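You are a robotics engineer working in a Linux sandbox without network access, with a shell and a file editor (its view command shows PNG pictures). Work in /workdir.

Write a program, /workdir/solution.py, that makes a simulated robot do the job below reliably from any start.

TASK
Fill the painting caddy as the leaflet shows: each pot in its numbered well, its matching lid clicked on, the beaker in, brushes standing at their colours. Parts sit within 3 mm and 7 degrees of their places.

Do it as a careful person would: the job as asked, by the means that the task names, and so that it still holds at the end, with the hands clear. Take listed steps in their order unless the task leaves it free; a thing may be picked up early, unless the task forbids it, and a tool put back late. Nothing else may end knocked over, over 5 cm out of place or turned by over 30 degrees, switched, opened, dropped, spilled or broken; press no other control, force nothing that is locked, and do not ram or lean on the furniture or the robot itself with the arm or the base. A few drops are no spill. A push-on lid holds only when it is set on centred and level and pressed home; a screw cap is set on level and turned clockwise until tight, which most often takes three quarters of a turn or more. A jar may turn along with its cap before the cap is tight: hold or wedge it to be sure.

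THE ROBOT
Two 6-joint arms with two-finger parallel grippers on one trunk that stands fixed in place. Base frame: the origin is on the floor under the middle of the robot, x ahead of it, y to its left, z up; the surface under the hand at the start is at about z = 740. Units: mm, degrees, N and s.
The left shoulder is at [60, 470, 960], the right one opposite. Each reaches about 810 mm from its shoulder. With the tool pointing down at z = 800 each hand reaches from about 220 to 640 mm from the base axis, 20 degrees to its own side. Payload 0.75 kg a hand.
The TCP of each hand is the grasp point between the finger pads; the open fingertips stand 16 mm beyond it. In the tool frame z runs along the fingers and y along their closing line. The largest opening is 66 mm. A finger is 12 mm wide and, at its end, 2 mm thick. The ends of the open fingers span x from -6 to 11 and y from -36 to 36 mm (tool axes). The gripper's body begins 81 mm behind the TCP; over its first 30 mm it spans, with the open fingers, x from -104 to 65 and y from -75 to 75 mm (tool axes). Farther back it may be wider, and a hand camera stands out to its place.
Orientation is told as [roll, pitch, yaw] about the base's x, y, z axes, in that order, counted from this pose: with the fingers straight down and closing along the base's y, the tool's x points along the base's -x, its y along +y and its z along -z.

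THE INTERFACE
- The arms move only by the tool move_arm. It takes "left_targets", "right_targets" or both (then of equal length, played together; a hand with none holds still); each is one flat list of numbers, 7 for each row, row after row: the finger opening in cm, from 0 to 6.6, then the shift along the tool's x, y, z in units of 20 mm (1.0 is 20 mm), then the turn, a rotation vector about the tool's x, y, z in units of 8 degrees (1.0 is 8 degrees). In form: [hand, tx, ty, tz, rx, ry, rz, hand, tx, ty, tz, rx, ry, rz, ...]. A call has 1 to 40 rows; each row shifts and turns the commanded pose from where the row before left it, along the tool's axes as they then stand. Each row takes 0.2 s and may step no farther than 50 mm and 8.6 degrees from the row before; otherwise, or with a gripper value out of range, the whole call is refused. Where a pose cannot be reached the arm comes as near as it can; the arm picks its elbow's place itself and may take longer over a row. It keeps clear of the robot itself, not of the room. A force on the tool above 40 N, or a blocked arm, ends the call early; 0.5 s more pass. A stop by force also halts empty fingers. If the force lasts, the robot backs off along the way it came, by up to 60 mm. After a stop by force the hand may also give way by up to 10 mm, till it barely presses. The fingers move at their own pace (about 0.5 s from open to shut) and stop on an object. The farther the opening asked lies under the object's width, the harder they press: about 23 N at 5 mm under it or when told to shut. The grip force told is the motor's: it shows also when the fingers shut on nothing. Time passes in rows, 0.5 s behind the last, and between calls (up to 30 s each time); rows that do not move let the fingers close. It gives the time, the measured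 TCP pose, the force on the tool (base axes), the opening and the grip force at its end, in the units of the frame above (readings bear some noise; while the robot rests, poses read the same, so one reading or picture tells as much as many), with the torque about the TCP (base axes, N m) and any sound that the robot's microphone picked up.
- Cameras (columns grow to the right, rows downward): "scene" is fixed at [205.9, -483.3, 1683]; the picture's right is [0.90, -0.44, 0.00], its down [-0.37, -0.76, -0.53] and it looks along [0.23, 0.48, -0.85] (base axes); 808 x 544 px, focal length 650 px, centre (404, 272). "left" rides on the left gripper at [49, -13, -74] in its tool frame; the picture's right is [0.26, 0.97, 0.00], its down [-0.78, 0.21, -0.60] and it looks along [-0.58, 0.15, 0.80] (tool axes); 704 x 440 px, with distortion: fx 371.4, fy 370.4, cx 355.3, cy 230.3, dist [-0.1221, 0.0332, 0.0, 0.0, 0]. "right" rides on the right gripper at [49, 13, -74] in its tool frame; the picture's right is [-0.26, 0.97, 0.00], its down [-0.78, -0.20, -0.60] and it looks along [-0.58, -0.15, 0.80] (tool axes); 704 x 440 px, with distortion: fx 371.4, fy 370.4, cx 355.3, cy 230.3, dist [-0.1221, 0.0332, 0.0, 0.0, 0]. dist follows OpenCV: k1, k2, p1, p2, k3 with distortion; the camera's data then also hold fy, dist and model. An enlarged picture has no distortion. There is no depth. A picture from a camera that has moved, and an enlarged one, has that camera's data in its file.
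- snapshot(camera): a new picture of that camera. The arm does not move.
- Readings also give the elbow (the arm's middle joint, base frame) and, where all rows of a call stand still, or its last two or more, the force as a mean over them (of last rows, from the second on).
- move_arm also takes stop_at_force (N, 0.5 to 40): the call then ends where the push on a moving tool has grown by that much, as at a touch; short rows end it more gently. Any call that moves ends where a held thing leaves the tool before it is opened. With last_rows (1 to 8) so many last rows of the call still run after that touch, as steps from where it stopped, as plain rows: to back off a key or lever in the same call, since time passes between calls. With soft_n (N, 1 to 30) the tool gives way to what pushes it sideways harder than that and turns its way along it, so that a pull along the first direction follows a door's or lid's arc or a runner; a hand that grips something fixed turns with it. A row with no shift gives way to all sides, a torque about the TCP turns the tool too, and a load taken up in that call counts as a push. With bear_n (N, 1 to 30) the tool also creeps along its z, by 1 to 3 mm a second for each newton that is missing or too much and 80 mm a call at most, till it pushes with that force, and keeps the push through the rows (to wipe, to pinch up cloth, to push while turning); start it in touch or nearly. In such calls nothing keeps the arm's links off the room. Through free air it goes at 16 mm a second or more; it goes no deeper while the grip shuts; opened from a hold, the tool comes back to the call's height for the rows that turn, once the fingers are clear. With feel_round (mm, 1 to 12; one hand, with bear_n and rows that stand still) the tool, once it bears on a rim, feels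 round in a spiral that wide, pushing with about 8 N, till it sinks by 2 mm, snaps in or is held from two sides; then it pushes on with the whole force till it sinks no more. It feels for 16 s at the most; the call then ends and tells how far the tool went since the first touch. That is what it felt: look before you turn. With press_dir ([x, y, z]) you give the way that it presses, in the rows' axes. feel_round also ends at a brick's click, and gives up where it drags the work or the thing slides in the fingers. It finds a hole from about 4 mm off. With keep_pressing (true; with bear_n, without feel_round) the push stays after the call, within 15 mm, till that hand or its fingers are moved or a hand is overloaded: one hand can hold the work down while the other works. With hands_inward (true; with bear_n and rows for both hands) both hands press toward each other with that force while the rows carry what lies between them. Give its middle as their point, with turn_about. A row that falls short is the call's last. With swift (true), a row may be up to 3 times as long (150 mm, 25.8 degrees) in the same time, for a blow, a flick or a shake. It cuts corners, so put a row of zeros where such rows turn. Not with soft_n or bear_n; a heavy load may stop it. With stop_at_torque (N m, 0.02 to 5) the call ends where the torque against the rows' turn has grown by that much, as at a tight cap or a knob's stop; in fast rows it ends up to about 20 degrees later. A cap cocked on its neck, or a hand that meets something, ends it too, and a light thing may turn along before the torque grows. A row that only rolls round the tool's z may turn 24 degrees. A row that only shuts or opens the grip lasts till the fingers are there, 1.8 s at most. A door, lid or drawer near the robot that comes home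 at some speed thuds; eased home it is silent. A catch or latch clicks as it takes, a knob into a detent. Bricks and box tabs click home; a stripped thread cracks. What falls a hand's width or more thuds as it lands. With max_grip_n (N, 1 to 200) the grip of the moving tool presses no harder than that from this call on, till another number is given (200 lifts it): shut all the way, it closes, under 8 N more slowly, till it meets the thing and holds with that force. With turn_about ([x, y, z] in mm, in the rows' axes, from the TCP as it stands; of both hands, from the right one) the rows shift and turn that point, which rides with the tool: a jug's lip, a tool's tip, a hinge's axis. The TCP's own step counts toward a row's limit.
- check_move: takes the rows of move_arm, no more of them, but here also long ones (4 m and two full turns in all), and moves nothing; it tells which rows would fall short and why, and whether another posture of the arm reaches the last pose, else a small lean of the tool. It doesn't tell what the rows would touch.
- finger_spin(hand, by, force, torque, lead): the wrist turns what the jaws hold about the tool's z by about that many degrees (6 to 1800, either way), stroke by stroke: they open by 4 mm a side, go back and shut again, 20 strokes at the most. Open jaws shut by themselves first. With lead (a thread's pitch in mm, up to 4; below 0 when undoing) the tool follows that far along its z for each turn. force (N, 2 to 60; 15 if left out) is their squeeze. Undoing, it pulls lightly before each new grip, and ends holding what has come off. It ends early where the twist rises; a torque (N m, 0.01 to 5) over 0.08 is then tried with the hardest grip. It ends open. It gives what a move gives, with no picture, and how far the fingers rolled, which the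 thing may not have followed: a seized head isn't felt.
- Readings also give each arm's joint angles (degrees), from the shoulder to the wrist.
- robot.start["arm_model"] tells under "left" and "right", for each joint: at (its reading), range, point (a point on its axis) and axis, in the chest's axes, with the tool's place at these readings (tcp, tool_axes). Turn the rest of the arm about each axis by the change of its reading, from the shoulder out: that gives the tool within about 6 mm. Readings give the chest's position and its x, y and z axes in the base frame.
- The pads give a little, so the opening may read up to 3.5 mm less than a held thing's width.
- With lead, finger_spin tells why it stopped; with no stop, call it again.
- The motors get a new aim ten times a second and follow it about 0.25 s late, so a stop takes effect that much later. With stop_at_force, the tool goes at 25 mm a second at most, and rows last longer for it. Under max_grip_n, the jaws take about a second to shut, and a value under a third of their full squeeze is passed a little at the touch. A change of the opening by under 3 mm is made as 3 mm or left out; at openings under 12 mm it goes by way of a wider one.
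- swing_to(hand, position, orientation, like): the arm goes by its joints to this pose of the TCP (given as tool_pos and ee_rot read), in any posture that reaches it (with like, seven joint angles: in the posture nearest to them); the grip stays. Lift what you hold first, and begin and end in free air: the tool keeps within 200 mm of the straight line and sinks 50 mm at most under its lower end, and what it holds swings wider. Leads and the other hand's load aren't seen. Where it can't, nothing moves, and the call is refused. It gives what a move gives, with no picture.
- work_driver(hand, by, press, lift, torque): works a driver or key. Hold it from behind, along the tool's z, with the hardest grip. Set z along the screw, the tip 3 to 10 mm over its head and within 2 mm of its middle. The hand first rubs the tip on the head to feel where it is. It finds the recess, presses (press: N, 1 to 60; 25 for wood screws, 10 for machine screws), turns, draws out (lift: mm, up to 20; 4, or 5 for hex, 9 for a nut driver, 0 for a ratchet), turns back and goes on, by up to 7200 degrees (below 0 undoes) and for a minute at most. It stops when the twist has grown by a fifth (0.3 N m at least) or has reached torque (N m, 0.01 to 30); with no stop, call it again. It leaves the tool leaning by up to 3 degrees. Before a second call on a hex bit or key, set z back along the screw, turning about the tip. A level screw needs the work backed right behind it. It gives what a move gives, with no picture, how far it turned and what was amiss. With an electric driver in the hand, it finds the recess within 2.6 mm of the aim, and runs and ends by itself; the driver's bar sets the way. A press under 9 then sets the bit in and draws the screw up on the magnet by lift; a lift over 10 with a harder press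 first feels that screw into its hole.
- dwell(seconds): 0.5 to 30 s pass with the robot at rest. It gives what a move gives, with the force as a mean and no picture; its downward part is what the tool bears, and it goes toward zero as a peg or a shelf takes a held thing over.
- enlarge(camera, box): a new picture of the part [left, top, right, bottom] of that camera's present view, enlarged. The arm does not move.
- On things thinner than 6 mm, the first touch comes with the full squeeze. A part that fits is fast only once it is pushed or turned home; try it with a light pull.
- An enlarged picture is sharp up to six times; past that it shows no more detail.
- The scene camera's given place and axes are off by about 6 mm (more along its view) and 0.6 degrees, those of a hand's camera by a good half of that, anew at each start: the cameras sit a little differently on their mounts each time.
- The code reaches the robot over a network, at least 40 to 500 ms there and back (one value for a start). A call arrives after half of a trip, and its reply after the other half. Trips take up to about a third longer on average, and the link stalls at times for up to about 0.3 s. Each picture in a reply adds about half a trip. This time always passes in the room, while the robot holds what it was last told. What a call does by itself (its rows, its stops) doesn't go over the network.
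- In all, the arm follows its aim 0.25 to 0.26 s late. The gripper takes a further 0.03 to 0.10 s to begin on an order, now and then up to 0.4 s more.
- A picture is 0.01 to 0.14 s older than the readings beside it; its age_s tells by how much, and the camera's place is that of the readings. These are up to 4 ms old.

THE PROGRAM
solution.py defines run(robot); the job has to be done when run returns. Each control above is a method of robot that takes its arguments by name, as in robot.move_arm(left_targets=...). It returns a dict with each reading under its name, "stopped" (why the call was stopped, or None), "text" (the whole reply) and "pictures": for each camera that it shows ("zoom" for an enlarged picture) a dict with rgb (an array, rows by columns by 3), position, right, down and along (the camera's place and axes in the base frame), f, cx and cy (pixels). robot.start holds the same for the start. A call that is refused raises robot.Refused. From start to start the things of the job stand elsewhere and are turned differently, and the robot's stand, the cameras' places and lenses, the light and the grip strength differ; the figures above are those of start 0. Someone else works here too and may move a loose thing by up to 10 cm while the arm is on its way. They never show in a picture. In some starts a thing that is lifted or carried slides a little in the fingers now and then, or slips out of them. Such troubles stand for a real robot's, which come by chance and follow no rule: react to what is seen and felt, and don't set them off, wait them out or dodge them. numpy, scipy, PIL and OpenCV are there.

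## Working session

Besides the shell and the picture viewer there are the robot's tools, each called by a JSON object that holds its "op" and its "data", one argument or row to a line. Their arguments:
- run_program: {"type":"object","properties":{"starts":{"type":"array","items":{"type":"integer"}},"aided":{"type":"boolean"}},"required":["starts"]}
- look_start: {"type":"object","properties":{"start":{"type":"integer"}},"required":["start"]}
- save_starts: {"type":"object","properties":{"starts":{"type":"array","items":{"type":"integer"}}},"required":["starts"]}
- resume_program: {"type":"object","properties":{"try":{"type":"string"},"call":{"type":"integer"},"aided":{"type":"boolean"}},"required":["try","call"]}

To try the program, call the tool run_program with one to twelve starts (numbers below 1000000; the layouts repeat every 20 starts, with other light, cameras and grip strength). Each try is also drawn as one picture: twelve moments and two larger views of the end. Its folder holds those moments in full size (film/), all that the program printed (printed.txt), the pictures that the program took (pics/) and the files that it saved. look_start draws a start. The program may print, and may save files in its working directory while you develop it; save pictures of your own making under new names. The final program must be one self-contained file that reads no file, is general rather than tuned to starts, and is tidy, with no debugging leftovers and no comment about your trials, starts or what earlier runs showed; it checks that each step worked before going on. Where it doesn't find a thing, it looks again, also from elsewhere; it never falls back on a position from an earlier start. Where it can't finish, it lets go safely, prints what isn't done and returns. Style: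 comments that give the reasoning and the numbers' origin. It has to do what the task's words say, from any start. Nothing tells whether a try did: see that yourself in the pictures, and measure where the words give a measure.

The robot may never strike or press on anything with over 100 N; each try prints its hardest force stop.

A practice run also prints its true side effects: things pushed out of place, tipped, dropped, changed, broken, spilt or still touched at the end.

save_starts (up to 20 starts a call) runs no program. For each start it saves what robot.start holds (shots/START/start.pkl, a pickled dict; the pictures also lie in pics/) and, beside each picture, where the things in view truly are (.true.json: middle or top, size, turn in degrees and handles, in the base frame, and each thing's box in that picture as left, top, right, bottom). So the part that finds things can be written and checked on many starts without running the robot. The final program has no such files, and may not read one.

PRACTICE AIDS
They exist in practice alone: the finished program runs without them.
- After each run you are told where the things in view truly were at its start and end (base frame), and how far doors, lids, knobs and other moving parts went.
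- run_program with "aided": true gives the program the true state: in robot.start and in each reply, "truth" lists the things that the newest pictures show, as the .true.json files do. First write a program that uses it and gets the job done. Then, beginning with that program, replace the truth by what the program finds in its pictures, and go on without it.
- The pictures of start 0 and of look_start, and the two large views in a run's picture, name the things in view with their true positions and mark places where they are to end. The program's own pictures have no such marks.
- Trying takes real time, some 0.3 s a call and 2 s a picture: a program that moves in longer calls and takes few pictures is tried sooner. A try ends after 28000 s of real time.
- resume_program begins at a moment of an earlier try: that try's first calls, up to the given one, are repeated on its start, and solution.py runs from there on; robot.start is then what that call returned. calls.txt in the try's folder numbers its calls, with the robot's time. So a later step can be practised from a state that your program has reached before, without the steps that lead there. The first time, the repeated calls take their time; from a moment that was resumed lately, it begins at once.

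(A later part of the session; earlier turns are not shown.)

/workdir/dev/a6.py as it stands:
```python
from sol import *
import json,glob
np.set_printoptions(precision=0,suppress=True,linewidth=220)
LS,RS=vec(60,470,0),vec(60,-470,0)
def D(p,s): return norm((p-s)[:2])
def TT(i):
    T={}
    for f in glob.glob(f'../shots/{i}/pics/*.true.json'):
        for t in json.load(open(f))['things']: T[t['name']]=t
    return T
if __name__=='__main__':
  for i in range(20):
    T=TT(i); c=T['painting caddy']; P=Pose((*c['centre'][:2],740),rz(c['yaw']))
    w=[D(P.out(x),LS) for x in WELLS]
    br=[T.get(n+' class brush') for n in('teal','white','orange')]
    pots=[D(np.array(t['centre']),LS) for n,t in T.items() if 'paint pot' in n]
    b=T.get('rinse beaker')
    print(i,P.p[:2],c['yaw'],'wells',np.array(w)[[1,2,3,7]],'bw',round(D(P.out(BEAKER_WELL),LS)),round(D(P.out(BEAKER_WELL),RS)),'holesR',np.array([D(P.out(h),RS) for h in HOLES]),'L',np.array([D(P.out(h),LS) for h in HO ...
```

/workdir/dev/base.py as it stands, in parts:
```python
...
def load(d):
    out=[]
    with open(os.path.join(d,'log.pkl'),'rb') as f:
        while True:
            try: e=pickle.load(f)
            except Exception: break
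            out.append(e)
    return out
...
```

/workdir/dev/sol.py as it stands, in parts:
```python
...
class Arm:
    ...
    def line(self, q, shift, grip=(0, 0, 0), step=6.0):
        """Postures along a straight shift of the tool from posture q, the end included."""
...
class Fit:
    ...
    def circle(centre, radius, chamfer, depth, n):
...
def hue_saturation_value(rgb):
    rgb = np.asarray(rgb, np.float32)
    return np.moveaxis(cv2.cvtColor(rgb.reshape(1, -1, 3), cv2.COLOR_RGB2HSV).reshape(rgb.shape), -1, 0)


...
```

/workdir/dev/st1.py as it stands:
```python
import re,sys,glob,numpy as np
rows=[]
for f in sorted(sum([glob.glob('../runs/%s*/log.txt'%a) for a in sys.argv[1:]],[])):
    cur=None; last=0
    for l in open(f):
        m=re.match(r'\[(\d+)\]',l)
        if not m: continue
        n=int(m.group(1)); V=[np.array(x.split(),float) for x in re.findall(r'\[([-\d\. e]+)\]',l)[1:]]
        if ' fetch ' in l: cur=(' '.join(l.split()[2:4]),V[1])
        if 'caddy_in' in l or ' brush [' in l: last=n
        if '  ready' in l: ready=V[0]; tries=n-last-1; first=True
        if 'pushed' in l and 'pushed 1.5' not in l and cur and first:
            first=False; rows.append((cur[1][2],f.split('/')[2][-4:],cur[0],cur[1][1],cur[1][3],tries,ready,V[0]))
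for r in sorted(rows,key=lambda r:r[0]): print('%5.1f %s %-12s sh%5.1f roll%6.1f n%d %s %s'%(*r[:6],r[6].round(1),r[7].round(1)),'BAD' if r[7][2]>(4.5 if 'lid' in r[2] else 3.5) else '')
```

```bash
cd /workdir/dev; python3 st1.py 016 | awk '{print}' | grep -E "BAD" ; echo; python3 st1.py 016 | grep -v BAD | grep pot | head -50; sed -n 1,200p ../runs/016_start2000/log.txt | grep -A40 "===== pink pot" | head -90
```

```text
 49.1 2001 pink pot     sh 62.3 roll -27.4 n0 [-0.1  0.5  0.1] [ 0.5 -0.4  5.2] BAD
 49.1 2001 pink pot     sh 62.3 roll -27.4 n3 [-0.4  0.4 -0.1] [ 2.4 -0.9  6.9] BAD
 50.1 2001 red pot      sh 60.4 roll  32.9 n3 [-0.  -0.3  0.6] [ 1.4 -0.9  6.1] BAD
 51.5 2000 pink pot     sh 58.4 roll -14.6 n8 [-0.7  1.7 -2.3] [ 1.4 -0.9  5.8] BAD
 51.5 2000 pink pot     sh 58.4 roll -14.6 n8 [-0.2 -0.4 -0.3] [ 1.9 -0.8  5.6] BAD
 51.5 2000 pink pot     sh 58.4 roll -14.6 n6 [-0.2  0.   1.1] [ 1.1 -0.5  5.3] BAD
 51.5 2000 pink pot     sh 58.4 roll -14.6 n8 [-0.3  0.2  2. ] [ 1.1 -0.9  5.6] BAD
 61.7 2005 orange pot   sh 52.4 roll -20.3 n5 [ 0.2 -0.  -0.4] [ 0.4 -0.1  5.1] BAD
 61.7 2005 orange pot   sh 52.4 roll -20.3 n8 [-1.7 -0.1 -2.6] [ 0.6 -0.6  5.3] BAD
 63.0 2002 yellow pot   sh 51.7 roll   0.0 n0 [-0.4  0.4 -0.4] [ 0.9 -0.   5. ] BAD
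 64.4 2001 green lid    sh 49.6 roll   0.0 n5 [-0.2  0.5 -0.7] [ 2.6 -1.7  4.9] BAD
 67.6 2004 yellow pot   sh 49.4 roll   0.0 n5 [-0.5  0.  -0.6] [ 1.1 -0.8  5.3] BAD
 67.6 2004 yellow pot   sh 49.4 roll   0.0 n4 [-0.4  0.4 -0.8] [ 0.8 -0.1  5. ] BAD
 69.2 2001 yellow pot   sh 48.9 roll  14.1 n8 [-1.4  1.3 -0.5] [ 1.9 -1.1  6.6] BAD
 72.8 2000 blue pot     sh 45.2 roll   8.1 n8 [ 0.5 -0.4  1.2] [ 0.9 -0.7  4.8] BAD
 79.2 2005 purple pot   sh 41.9 roll   4.5 n2 [ 0.2 -0.6  0.7] [ 1.  -0.7  4.6] BAD
114.3 2001 teal brush   sh 28.5 roll   0.0 n8 [-2.4 -0.1 -1.8] [4.4 0.7 5.6] BAD

 42.0 2004 pink pot     sh 63.5 roll -14.7 n5 [ 0.3  0.2 -0.6] [0.4 0.6 2. ] 
 47.2 2002 pink pot     sh 61.0 roll -26.8 n8 [ 0.4 -0.1  0.9] [-0.3  0.1 -0.2] 
 49.1 2001 pink pot     sh 62.3 roll -27.4 n8 [0.7 0.1 0.7] [0.3 0.3 1.6] 
 50.1 2001 red pot      sh 60.4 roll  32.9 n1 [0.  0.6 0.3] [-0.4  0.  -0.3] 
 51.5 2004 red pot      sh 58.1 roll -13.0 n4 [-0.3 -0.4 -0.4] [-0.2  1.2 -2.3] 
 51.5 2000 pink pot     sh 58.4 roll -14.6 n1 [-0.5  0.2 -0.8] [-0.6  0.8 -1.1] 
 53.8 2005 pink pot     sh 58.5 roll -34.1 n8 [-0.8  1.2 -2. ] [-1.   0.1 -0.2] 
 54.7 2001 orange pot   sh 55.9 roll -10.6 n5 [-0.3 -0.4  0.6] [0.3 0.9 1.1] 
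 57.8 2000 red pot      sh 54.3 roll -11.0 n8 [ 1.1 -0.7  0.8] [ 0.5  0.5 -3. ] 
 59.1 2005 red pot      sh 54.0 roll -12.5 n0 [ 0.4 -0.  -0.8] [-0.1  0.9 -1.9] 
 60.2 2002 red pot      sh 54.1 roll  16.1 n6 [ 0.1 -0.1 -1.2] [-1.   0.9 -1.2] 
 60.3 2004 orange pot   sh 53.3 roll -12.7 n0 [-0.1 -0.2  1.2] [-0.5 -0.1 -1. ] 
 60.4 2001 black pot    sh 54.1 roll  -0.0 n1 [0.2 0.3 1.2] [-0.8  0.7 -2.9] 
 60.5 2002 orange pot   sh 53.3 roll  12.7 n1 [-0.2  0.1  0.3] [-0.5  0.3  0.2] 
 61.7 2005 orange pot   sh 52.4 roll -20.3 n4 [-0.   0.2 -0.3] [-0.7  0.4 -2.6] 
 62.6 2004 black pot    sh 52.2 roll -13.0 n4 [ 0.5  0.2 -0.1] [-0.8  0.6 -1.2] 
 62.8 2000 green pot    sh 50.2 roll   0.0 n2 [ 0.  -0.1  1.2] [-1.1  0.3 -0.8] 
 62.9 2001 blue pot     sh 50.4 roll  -4.8 n3 [ 0.6 -0.2  0. ] [-0.2  0.5 -1.4] 
 63.0 2002 yellow pot   sh 51.7 roll   0.0 n2 [-0.4 -0.6  0.4] [-1.   0.2 -2.8] 
 63.5 2000 black pot    sh 50.9 roll   0.0 n8 [-0.4 -0.8  0.2] [-1.1  0.6 -3.3] 
 66.1 2002 black pot    sh 49.6 roll  -9.2 n7 [-0.5  0.3  0.3] [ 0.5 -0.1  0.8] 
 66.7 2003 yellow pot   sh 50.2 roll   0.0 n6 [-0.1 -0.1  0. ] [-0.2 -0.4 -2.2] 
 67.3 2001 green pot    sh 49.6 roll   0.0 n8 [-0.5  0.3 -0.9] [-0.7  0.4  0.6] 
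 67.4 2005 black pot    sh 49.2 roll -10.6 n4 [ 0.5  0.2 -0.2] [-0.3  0.4 -0.5] 
 67.6 2004 yellow pot   sh 49.4 roll   0.0 n1 [ 0.1 -0.2  0.1] [ 0.4 -0.2  0.7] 
 69.2 2001 yellow pot   sh 48.9 roll  14.1 n1 [0.4 0.1 0.3] [-0.3 -0.4  0.6] 
 69.5 2000 yellow pot   sh 47.4 roll   0.0 n6 [-0.4 -0.1  0.8] [-0.9  0.1  0.4] 
 69.7 2000 orange pot   sh 48.4 roll -12.4 n0 [0.2 0.2 0.6] [-0.5  0.4 -1.9] 
 69.8 2004 green pot    sh 48.0 roll -10.9 n2 [ 0.  -0.3  0.9] [ 0.4  0.6 -1.1] 
 70.8 2005 green pot    sh 46.7 roll  -7.2 n8 [-0.2  0.9  0.2] [-0.4  0.5 -2.2] 
 71.1 2002 green pot    sh 46.8 roll   8.4 n0 [-0.   0.1 -0.5] [-0.8  0.7 -0.9] 
 71.6 2005 yellow pot   sh 47.1 roll   0.0 n8 [-0.   0.5  0.2] [-1.1  0.1 -1.6] 
 71.9 2004 blue pot     sh 46.4 roll  15.3 n1 [-0.3  0.4  0.1] [-0.4  0.2 -0.1] 
 72.2 2005 blue pot     sh 45.4 roll  -4.3 n6 [-0.  -0.1  0.3] [-0.7 -0.1 -1.8] 
 72.8 2000 blue pot     sh 45.2 roll   8.1 n4 [-0.3  0.1  0.2] [-0.6  0.  -3.9] 
 73.2 2002 purple pot   sh 45.1 roll   0.0 n1 [0.3 0.3 0.2] [-0.4 -0.3 -0.5] 
 74.1 2002 blue pot     sh 45.0 roll   7.4 n1 [-0.2 -0.4  1.1] [-0.3  0.1 -0.8] 
 75.0 2001 purple pot   sh 44.2 roll   0.0 n4 [-0.1  0.4 -0. ] [-0.8 -0.  -0.6] 
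 75.9 2004 purple pot   sh 43.7 roll   0.0 n7 [ 0.2 -0.7  0.2] [ 0.1 -0.2  0.5] 
 79.2 2005 purple pot   sh 41.9 roll   4.5 n3 [ 0.2 -0.6  0.1] [-0.3 -0.1  0.5] 
 83.7 2000 purple pot   sh 39.5 roll   0.0 n6 [-0.2 -0.3  1. ] [-1.   0.3 -1.7] 
[119] ===== pink pot
[121]   hover 95 106 [-0.22  1.31  0.47] pink
[121] fetch pink pot [-28.12  18.36 139.64   0.   -10.    -0.  ] [-32.96  58.43  51.54 -14.55  40.19  26.45]
[123]   close 97 105 [-1.16 -1.77  0.08 -0.12 -0.01 -0.  ]
[127]   shut [-0.44  0.73 -0.9 ] 30.2
[130]   hold 60 84 -3 -16 [ 0.28 -0.7   0.38 -0.46  0.02  0.04] 30.2
[130]   caddy_in 136 139 [-0.56 -0.51 -0.33 -0.15 -0.06 -0.07]
[139]   ready [-0.68  1.74 -2.31]
[140]   pushed 1 [ 1.44 -0.86  5.83] [-7.3  5.   8.6] 30.2 False
[143]   hold 67 84 -3 -16 [ 0.    0.01 -0.    0.06 -0.02  0.  ] 30.2
[143]   caddy_in 135 138 [-0.68 -0.54 -0.31 -0.13  0.01 -0.04]
[152]   ready [-0.22 -0.37 -0.3 ]
[153]   pushed 1 [ 1.86 -0.82  5.65] [0.1 1.6 9.9] 30.2 False
[156]   hold 61 84 -3 -16 [-0.08  0.09  0.03  0.16  0.08  0.  ] 30.2
[156]   caddy_in 133 136 [-0.48 -0.61 -0.29 -0.12 -0.05 -0.04]
[163]   ready [-0.15  0.03  1.07]
[164]   pushed 1 [ 1.08 -0.46  5.34] [-13.2   9.5   8.3] 30.2 False
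[167]   hold 66 84 -3 -16 [ 0.04  0.04  0.03 -0.11  0.01 -0.  ] 30.2
[167]   caddy_in 129 134 [-0.5  -0.49 -0.29 -0.09 -0.08 -0.03]
[176]   ready [-0.33  0.25  1.96]
[177]   pushed 1 [ 1.06 -0.9   5.65] [-13.3   8.5   7.3] 30.2 False
[178] TROUBLE the pink pot does not go in
[182]   hold 75 84 0 0 [-0.16  0.14  0.13  0.09 -0.16  0.  ] 30.2
[184]   pushed 1.5 [-0.02  0.01  0.3 ] [-3.1  3.6  5.2] 30.2 False
[187] ===== pink pot
[189]   hover 97 105 [ 0.37 -0.2   0.2 ] pink
[189] fetch pink pot [-45.71  37.04  98.91   0.    12.05  -0.  ] [-32.96  58.43  51.54 -14.55  40.19  26.45]
[191]   close 105 105 [-0.    0.03 -0.04 -0.07 -0.02  0.  ]
[197]   shut [-0.14 -1.07  0.3 ] 30.2
[200]   hold 65 83 -3 -16 [-0.25 -0.36  0.13 -0.55  0.6   0.  ] 30.2
[200]   caddy_in 135 137 [-0.49 -0.34 -0.19 -0.15 -0.05  0.01]
[202]   ready [-0.53  0.23 -0.79]
[203]   pushed 1 [-0.56  0.83 -1.11] [-1.8  1.2  3.1] 30.2 False
[204]   pushed 3 [-0.74  0.43 -0.13] [-11.4   8.7   7.7] 30.2 False
[205]   caddy_in 53 58 [-0.58 -0.4  -0.66 -0.08  0.11  0.01]
[209]   caddy_in 117 117 [ 0.12 -0.48 -0.3  -0.15  0.11 -0.18]
[209]   check pink pot 71 76 [-0.51  0.69  0.52 -0.25 -0.14  0.  ] pink
[209] DUMP pink_pot
[209] ===== purple pot
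[211]   hover 96 100 [ 0.09 -0.45  0.72] purple
[211] fetch purple pot [  7.59  29.11 108.01   0.    30.88   0.  ] [-25.26  39.55  83.72   0.    44.73  -0.  ]
[213]   close 100 101 [-0.27 -0.03 -0.32  0.07  0.03  0.  ]
[217]   shut [-0.4   0.49  0.74] 30.6
[220]   hold 75 80 0 0 [-0.09  0.06 -0.04  0.05 -0.12  0.  ] 30.6
[220]   caddy_in 110 114 [ 0.37  0.01 -0.2  -0.   -0.01 -0.03]
[227]   ready [-0.17 -0.32  1.05]
[228]   pushed 1 [-1.    0.27 -1.73] [ 0.8 -0.5  2.7] 30.6 False
[229]   pushed 3 [-0.49  0.18  0.12] [ 0.7 -0.7  9.1] 30.6 False
[230]   caddy_in 45 45 [ 0.42  0.01 -0.15 -0.03 -0.03 -0.  ]
[234]   caddy_in 118 119 [ 0.56 -0.05  0.14  0.01 -0.04 -0.01]
[234]   check purple pot 70 74 [ 0.31 -0.05 -0.01 -0.21 -0.68  0.  ] purple
[234] DUMP purple_pot
[234] ===== blue pot
[236]   hover 84 100 [-0.48 -0.14  0.66] blue
[236] fetch blue pot [-10.7   33.21  99.99   0.    34.8    0.  ] [-32.68  45.16  72.76   8.06  52.16 -36.58]
[238]   close 90 99 [-0.47 -0.2  -0.17 -0.02 -0.   -0.  ]
[241]   shut [-0.96  0.01 -0.62] 30.6
[244]   hold 73 84 0 0 [-0.77 -0.04 -0.19 -0.08  0.21  0.  ] 30.6
[244]   caddy_in 84 95 [-0.36 -0.42 -0.2  -0.04 -0.05 -0.01]
[253]   ready [ 0.53 -0.41  1.24]
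[254]   pushed 1 [ 0.92 -0.73  4.82] [-5.6  3.9  7.8] 30.6 False
[257]   hold 73 84 0 0 [-0.02 -0.03  0.01 -0.04  0.02 -0.  ] 30.6
[257]   caddy_in 84 95 [-0.2  -0.36 -0.09 -0.    0.   -0.04]
[262]   ready [-0.33  0.08  0.24]
[263]   pushed 1 [-0.63  0.04 -3.88] [-6.8  3.4  2.5] 30.6 False
```

View /workdir/start0/pics/000_scene.png

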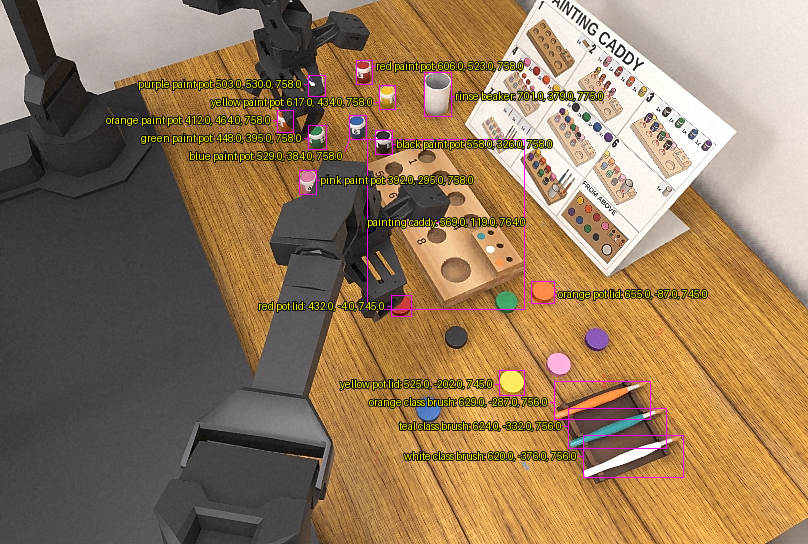

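```bash
cd /workdir/dev; cat > st2.py <<'E'
import re,sys,glob,numpy as np
np.set_printoptions(precision=2,suppress=True,linewidth=200)
R={}
for f in sorted(sum([glob.glob('../runs/%s*/log.txt'%a) for a in sys.argv[1:]],[])):
    cur=None
    for l in open(f):
        m=re.match(r'\[(\d+)\]',l)
        if not m: continue
        V=[np.array(x.split(),float) for x in re.findall(r'\[([-\d\. e]+)\]',l)[1:]]
        if ' fetch ' in l: cur=l.split()[3]; w=V[1][0]*(1 if cur=='brush' else 1); a=np.radians(w); M=np.array([[np.cos(a),np.sin(a),0],[-np.sin(a),np.cos(a),0],[0,0,1]]); seen=None
        if not cur: continue
        if 'caddy_in' in l:
            if seen is not None and last=='pushed 3': R.setdefault((cur,'caddy diff',run:=f.split('/')[2][-4:]),[]).append(M@(V[0][:3]-seen))
            seen=V[0][:3]
        last=' '.join(l.split()[1:3])
        if 'pushed 3' in l: R.setdefault((cur,'pushed 3',f.split('/')[2][-4:]),[]).append(M@V[0]); R.setdefault((cur,'force',f.split('/')[2][-4:]),[]).append(M@V[1])
        if ' check ' in l: R.setdefault((cur,'check',f.split('/')[2][-4:]),[]).append(M@V[0][:3])
for k in sorted(R):
    if k[0] in('pot','lid'): print(k,len(R[k]),np.mean(R[k],0),np.std(R[k],0))
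E
python3 st2.py 016
```

```text
('lid', 'check', '2000') 8 [ 0.39 -0.05  0.31] [0.2  0.2  0.17]
('lid', 'check', '2001') 8 [0.55 0.09 0.18] [0.33 0.33 0.25]
('lid', 'check', '2002') 8 [ 0.42 -0.18  0.19] [0.43 0.29 0.25]
('lid', 'check', '2004') 8 [ 0.23 -0.08  0.12] [0.37 0.34 0.2 ]
('lid', 'check', '2005') 8 [ 0.23 -0.    0.01] [0.6  0.39 0.42]
('lid', 'force', '2000') 8 [-3.7   0.37  7.34] [4.02 0.87 1.09]
('lid', 'force', '2001') 9 [-7.56  0.12  8.4 ] [5.9  0.73 1.2 ]
('lid', 'force', '2002') 8 [-7.16  0.22  7.89] [3.78 0.57 0.84]
('lid', 'force', '2004') 8 [-7.11  0.79  6.91] [5.84 0.51 1.73]
('lid', 'force', '2005') 8 [-4.89  0.27  6.16] [6.78 0.87 1.27]
('lid', 'pushed 3', '2000') 8 [0.08 0.06 1.01] [0.64 0.5  0.31]
('lid', 'pushed 3', '2001') 9 [0.84 0.11 2.15] [1.11 0.32 1.03]
('lid', 'pushed 3', '2002') 8 [-0.3   0.03  1.17] [0.63 0.16 0.21]
('lid', 'pushed 3', '2004') 8 [ 0.13 -0.16  1.23] [0.52 0.33 0.23]
('lid', 'pushed 3', '2005') 8 [ 0.07 -0.16  0.88] [0.69 0.26 0.26]
('pot', 'caddy diff', '2000') 8 [-0.02  0.06 -0.12] [0.13 0.09 0.21]
('pot', 'caddy diff', '2001') 8 [0.05 0.07 0.11] [0.23 0.16 0.27]
('pot', 'caddy diff', '2002') 8 [-0.02  0.06 -0.1 ] [0.25 0.14 0.2 ]
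('pot', 'caddy diff', '2003') 1 [-0.14 -0.09  0.25] [0. 0. 0.]
('pot', 'caddy diff', '2004') 8 [ 0.11  0.25 -0.01] [0.47 0.28 0.17]
('pot', 'caddy diff', '2005') 8 [-0.16 -0.03 -0.19] [0.29 0.25 0.21]
('pot', 'check', '2000') 8 [ 0.3  -0.    0.23] [0.54 0.21 0.19]
('pot', 'check', '2001') 8 [ 0.06 -0.02  0.34] [0.4  0.11 0.15]
('pot', 'check', '2002') 8 [ 0.35 -0.    0.24] [0.38 0.19 0.21]
('pot', 'check', '2003') 13 [ 0.01 -0.05 -0.22] [0.36 0.13 0.43]
('pot', 'check', '2004') 8 [0.17 0.06 0.37] [0.42 0.3  0.35]
('pot', 'check', '2005') 8 [ 0.37 -0.01  0.38] [0.66 0.18 0.44]
('pot', 'force', '2000') 8 [-7.67  0.14  7.8 ] [6.03 0.89 1.72]
('pot', 'force', '2001') 8 [-3.78 -0.41  6.89] [4.51 0.78 1.15]
('pot', 'force', '2002') 8 [-8.97 -0.44  6.46] [4.43 0.85 1.22]
('pot', 'force', '2003') 1 [-0.02  0.32  7.2 ] [0. 0. 0.]
('pot', 'force', '2004') 8 [-5.68 -0.05  6.02] [6.1  0.75 1.53]
('pot', 'force', '2005') 8 [-8.45  0.09  6.46] [4.98 0.54 1.85]
('pot', 'pushed 3', '2000') 8 [-0.23  0.01  0.06] [0.54 0.25 0.24]
('pot', 'pushed 3', '2001') 8 [-0.37  0.1   0.56] [0.51 0.4  0.28]
('pot', 'pushed 3', '2002') 8 [-0.36  0.16  0.16] [0.55 0.23 0.17]
('pot', 'pushed 3', '2003') 1 [0.3  0.11 0.46] [0. 0. 0.]
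('pot', 'pushed 3', '2004') 8 [-0.05  0.09  0.19] [0.45 0.25 0.22]
('pot', 'pushed 3', '2005') 8 [-0.18 -0.04  0.1 ] [0.46 0.43 0.2 ]
```

```bash
cd /workdir/dev; cat c4.py; echo ------; cat c5.py; echo -----; cat t11.py; cat base.py; ls ../runs | tail -30; du -sh ../runs; df -h /workdir | tail -1
```

```text
from t2 import *
from a6 import TT
out=[]
for d in sorted(glob.glob('../runs/008_*')+glob.glob('../runs/01[46]*')):
    run=d.split('/')[-1]; st=int(run.split('start')[1]); T=TT(st%20)
    for k,(t,p,n) in enumerate(show.shots(run)):
        if 'eye' not in n or ('cal' in t and k not in (4,9)) or not(k<22 or 'hover' in t or 'reach' in t): continue
        v=mk(p,n)
        for name,th in T.items():
            sh=LID if 'lid' in name else POT if 'pot' in name else None
            if not sh or name.split()[0] not in('yellow','orange'): continue
            c=vec(*th['centre'][:2],740); px=v.project(c[None]+sh.height*UP)
            if not v.clear(px)[0] or v.pose.into(c)[2]<30: continue
            cs=circles(v,c+sh.height*UP,36,sh.mouth)
            if not cs or norm(cs[0][:2]-c[:2])>12: continue
            f=sh.fit([v],Pose(cs[0]-sh.height*UP),(4,4,1,.2,.2,.01),2.5)
            if f.share>(0.62 if sh is POT else .78) and f.agree>36:
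                col=v.colours(f.pose.out(ring(24)*sh.patch[0]+sh.patch[1]*UP))[0]
                if len(col)<8: continue
                o=np.tile(ring(36),(4,1)); pts=o*sh.radius+np.repeat(np.linspace(0.3,0.7,4)*sh.side[3],36)[:,None]*UP
                fa=(unit(f.pose.into(v.pose.p)-pts)*o).sum(1)
                w=v.colours(f.pose.out(pts[fa>0.25]))[0]
                out.append((name.split()[0],sh.name,run,t,np.median(col,0),w))
pickle.dump(out,open('../tmp/col4.pkl','wb')); print(len(out))
------
from sol import *
import pickle
D=pickle.load(open('../tmp/col4.pkl','rb')); im=np.full((700,1400,3),128,np.uint8)
for col,sh,run,t,top,w in D:
    h,s,v=hue_saturation_value(top); wh=0
    if len(w):
        H,S,V=hue_saturation_value(w); ok=(S>0.55)&(V<248)
        if ok.sum()>=6: wh=np.median(H[ok])
    c=(0,255,255) if col=='yellow' else (0,100,255); p=(int(h*20),int(690-wh*11))
    (cv2.circle(im,p,3,c,-1 if v<248 else 1) if sh=='lid' else cv2.rectangle(im,(p[0]-3,p[1]-3),(p[0]+3,p[1]+3),c,-1 if v<248 else 1))
for g in range(0,70,5): cv2.line(im,(g*20,0),(g*20,700),(100,100,100)); cv2.line(im,(0,690-g*11),(1400,690-g*11),(100,100,100)); cv2.putText(im,str(g),(g*20,12),0,.4,(255,255,255)); cv2.putText(im,str(g),(0,690-g*11),0,.4,(255,255,255))
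cv2.imwrite('../tmp/m.png',im)
-----
from t2 import *
import sys
def get(run,n):
    for t,p,nn in show.shots(run):
        if t.split(' ')[0]==str(n): return mk(p,nn),nn
def probe(run,n,shape,c):
    v,nn=get(run,n); c=vec(*c,740)
    print(run,n,'elev',unit(v.pose.p-c-shape.height*UP)[2].round(2))
    for top in circles(v,c+shape.height*UP,60,shape.mouth)[:3]:
        f=shape.fit([v],Pose(top-shape.height*UP),(4,4,1,.2,.2,.01),2.5)
        col=v.colours(f.pose.out(ring(24)*shape.patch[0]+shape.patch[1]*UP))[0]
        print(' ',top,f.agree,f.visible,f.pose.p,colour_of(v,shape,f.pose),np.median(col,0),hue_saturation_value(np.median(col,0)))
if __name__=='__main__':
    probe('014_start2000',446,LID,(387,-186)); probe('014_start2003',124,POT,(338,280)); probe('014_start2003',128,POT,(338,280))
    print([t for t,p,n in show.shots('014_start2003') if 122<int(t.split()[0])<142])
import numpy as np, pickle, time, os, cv2
from scipy.spatial.transform import Rotation as Rot
R0=np.diag([-1.,1,-1])
def rv(v): return Rot.from_rotvec(np.radians(v)).as_matrix()
def tov(R): return np.degrees(Rot.from_matrix(R).as_rotvec())
def Rz(a): return rv([0,0,a])
def Ry(a): return rv([0,a,0])
def Rx(a): return rv([a,0,0])
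def from_rpy(e): return Rz(e[2])@Ry(e[1])@Rx(e[0])@R0
def to_rpy(R): return Rot.from_matrix(R@R0).as_euler('xyz',degrees=True)
def tool(heading,lean,roll=0): return Rz(heading)@Ry(-lean)@R0@Rz(roll)
SH={'left':np.array([60,470,960.]),'right':np.array([60,-470,960.])}
def heading(side,p): d=np.array(p[:2])-SH[side][:2]; return np.degrees(np.arctan2(d[1],d[0]))
class Rec:
    """records calls and replies"""
    def __init__(s,robot):
        s.r=robot; s.Refused=robot.Refused; s.start=robot.start; s.f=open('log.pkl','wb'); s.n=0
        s.put('start',{},robot.start)
    def put(s,name,kw,r):
        o=dict(r); 
        o['pictures']={c:{k:(cv2.imencode('.jpg',v[...,::-1],[1,97,cv2.IMWRITE_JPEG_SAMPLING_FACTOR,cv2.IMWRITE_JPEG_SAMPLING_FACTOR_444])[1] if k=='rgb' else v) for k,v in p.items()} for c,p in r.get('pictures',{}).items()}
        pickle.dump((name,kw,o),s.f); s.f.flush()
    def note(s,**kw): pickle.dump(('note',kw,{'pictures':{}}),s.f); s.f.flush()
    def __getattr__(s,name):
        def call(**kw):
            r=getattr(s.r,name)(**kw); s.n+=1; s.put(name,kw,r); return r
        return call
def load(d):
    out=[]
    with open(os.path.join(d,'log.pkl'),'rb') as f:
        while True:
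            try: e=pickle.load(f)
            except Exception: break
            out.append(e)
    return out
def img(p): return cv2.imdecode(p['rgb'],1)
class Arm:
    def __init__(s,robot,side):
        s.robot=robot; s.side=side; s.r=robot.start; s.grip=66
        s.p=s.pos()+[4,0,8]; s.R=R0.copy()
    def pos(s): return np.array(s.r[s.side+'_tool_pos'])
    def rot(s): return from_rpy(s.r[s.side+'_ee_rot'])
    def swing(s,p,R):
        s.r=s.robot.swing_to(hand=s.side,position=[float(x) for x in p],orientation=[float(x) for x in to_rpy(R)]); s.p=np.array(p,float); s.R=R
    def rows(s,p,R=None,step=40,turn=8,grip=None,hold=0):
        if R is None: R=s.R
        if grip is not None: s.grip=grip
        p=np.array(p,float); w=tov(s.R.T@R); d=p-s.p
        n=int(max(1,np.ceil(np.linalg.norm(d)/step),np.ceil(np.linalg.norm(w)/turn))); out=[]
        for i in range(n):
            out+=[s.grip/10,*(s.R.T@d/n/20),*(w/n/8)]; s.R=s.R@rv(w/n)
        s.p=p; s.R=R
        return [float(x) for x in out+[s.grip/10,0,0,0,0,0,0]*hold]
    def send(s,rows,**kw):
        for i in range(0,len(rows),280):
            s.r=s.robot.move_arm(**{s.side+'_targets':rows[i:i+280]},**kw)
            if s.r['stopped']: print('STOP',s.r['stopped']); break
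        return s.r
    def go(s,p,R=None,step=40,turn=8,grip=None,hold=1,**kw):
        r=s.send(s.rows(p,R,step,turn,grip,hold),**kw)
        if hasattr(s.robot,'note'): s.robot.note(side=s.side,cp=s.p.copy(),cR=s.R.copy())
        return r
    def snap(s): return s.robot.snapshot(camera=s.side)
006_start0
006_start1
007_start0
007_start4
008_start22
008_start23
008_start25
008_start26
008_start27
008_start29
008_start30
008_start31
008_start33
008_start39
009_start0
009_start4
010_start0
011_start0
011_start19
014_start2000
014_start2001
014_start2002
014_start2003
015_start2001
016_start2000
016_start2001
016_start2002
016_start2003
016_start2004
016_start2005
1.7G	../runs
/dev/vda        252G  3.5G   78G   5% /
```

```bash
cd /workdir/dev; python3 c5.py; python3 - <<'E'
from sol import *
import pickle
D=pickle.load(open('../tmp/col4.pkl','rb'))
for col,sh,run,t,top,w in D:
    h,s,v=hue_saturation_value(top)
    if 30<h<50 and (v>248):
        H,S,V=hue_saturation_value(w) if len(w) else ([],np.zeros(0),np.zeros(0)); ok=(S>0.55)&(V<248)
        print(col,sh,run[-4:],t,top.round(),round(float(h)),len(w),ok.sum(),np.median(H[ok]).round() if ok.sum() else None)
E
```

```text
yellow lid rt23 survey [254. 219.  64.] 49 48 48 42.0
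yellow pot rt25 hover green paint pot [254. 215.  62.] 48 36 24 40.0
yellow pot rt33 survey [250. 204.   5.] 49 0 0 None
yellow pot 2000 32 survey [251. 208.  44.] 47 52 40 41.0
orange pot 2003 35 survey [255. 178.  60.] 37 24 6 27.0
orange pot 2003 41 survey [255. 171.  59.] 34 48 31 24.0
yellow pot 2003 59 reach_to [255. 214.  64.] 47 36 24 40.0
yellow pot 2000 32 survey [253. 209.  46.] 47 52 40 41.0
yellow pot 2001 34 survey [254. 214.  23.] 50 0 0 None
orange pot 2003 35 survey [255. 178.  59.] 36 24 5 26.0
orange pot 2003 41 survey [255. 171.  59.] 34 48 31 24.0
orange pot 2003 65 hover [255. 198.  86.] 40 48 18 24.0
```

View /workdir/tmp/m.png

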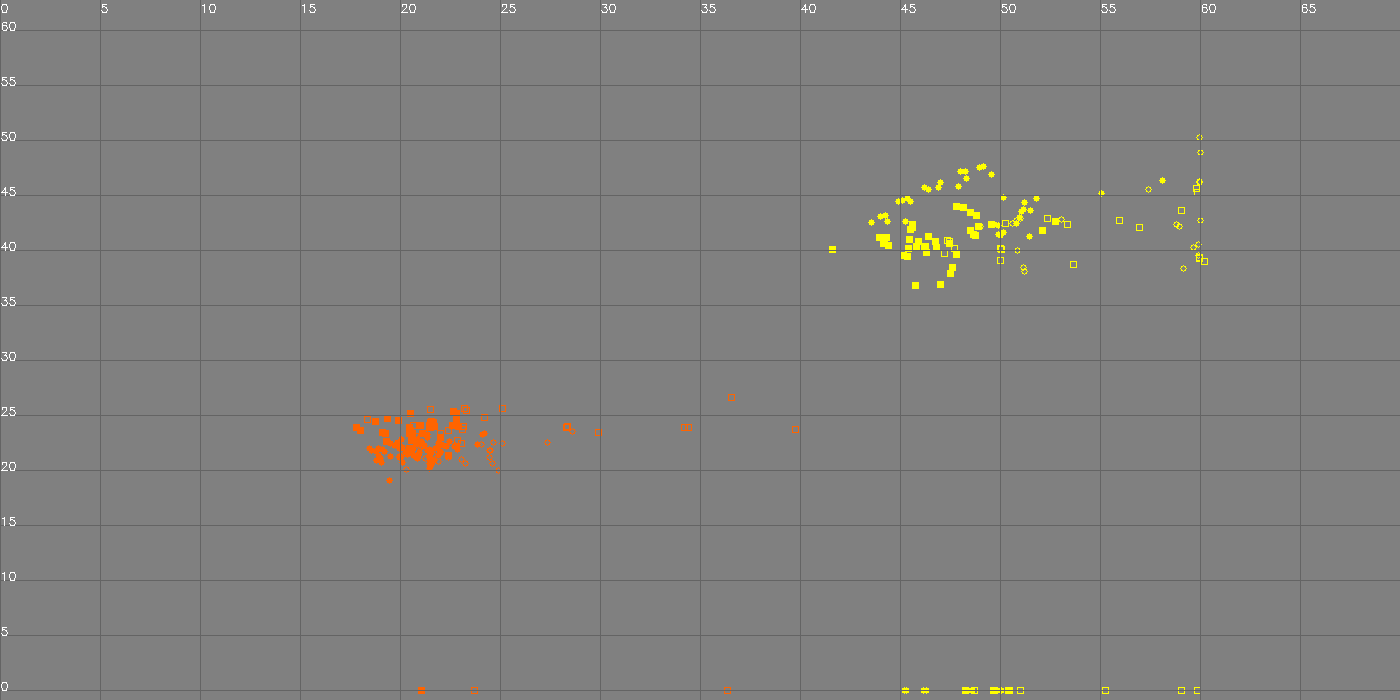

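```bash
cd /workdir/dev; sed -e "s/ or name.split()\[0\] not in('yellow','orange')//" -e 's/col4.pkl/col6.pkl/' -e 's/linspace(0.3,0.7,4)/linspace(0.45,0.85,4)/' c4.py > c6.py; time python3 c6.py; cat > c7.py <<'E'
from sol import *
import pickle
D=pickle.load(open('../tmp/col6.pkl','rb')); im=np.full((900,1500,3),128,np.uint8)
C=dict(yellow=(0,255,255),orange=(0,120,255),red=(0,0,255),pink=(200,150,255),purple=(200,0,120),blue=(255,80,0),green=(0,170,0),black=(0,0,0))
for col,sh,run,t,top,w in D:
    h,s,v=hue_saturation_value(top)
    p=(int(((h+30)%360)*4+20),int(430-s*400))
    (cv2.circle(im,p,2,C[col],-1) if v<248 else cv2.rectangle(im,(p[0]-3,p[1]-3),(p[0]+3,p[1]+3),C[col],1))
    if len(w):
        H,S,V=hue_saturation_value(w); ok=(S>0.3)&(V<248)
        if ok.sum()>=6:
            h,s,_=hue_saturation_value(np.median(w[ok],0)); p=(int(((h+30)%360)*4+20),int(880-s*400))
            (cv2.circle(im,p,2,C[col],-1) if v<248 else cv2.rectangle(im,(p[0]-3,p[1]-3),(p[0]+3,p[1]+3),C[col],1))
for g in (12,36,80,110,175,195,242,288,348): x=int(((g+30)%360)*4+20); cv2.line(im,(x,0),(x,900),(90,90,90)); cv2.putText(im,str(g),(x,12),0,.4,(255,255,255))
cv2.line(im,(0,430),(1500,430),(255,255,255)); cv2.line(im,(0,330),(1500,330),(90,90,90))
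cv2.imwrite('../tmp/m.png',im)
E
python3 c7.py
```

```text
870
real	0m16.563s
user	0m16.524s
sys	0m0.154s
```

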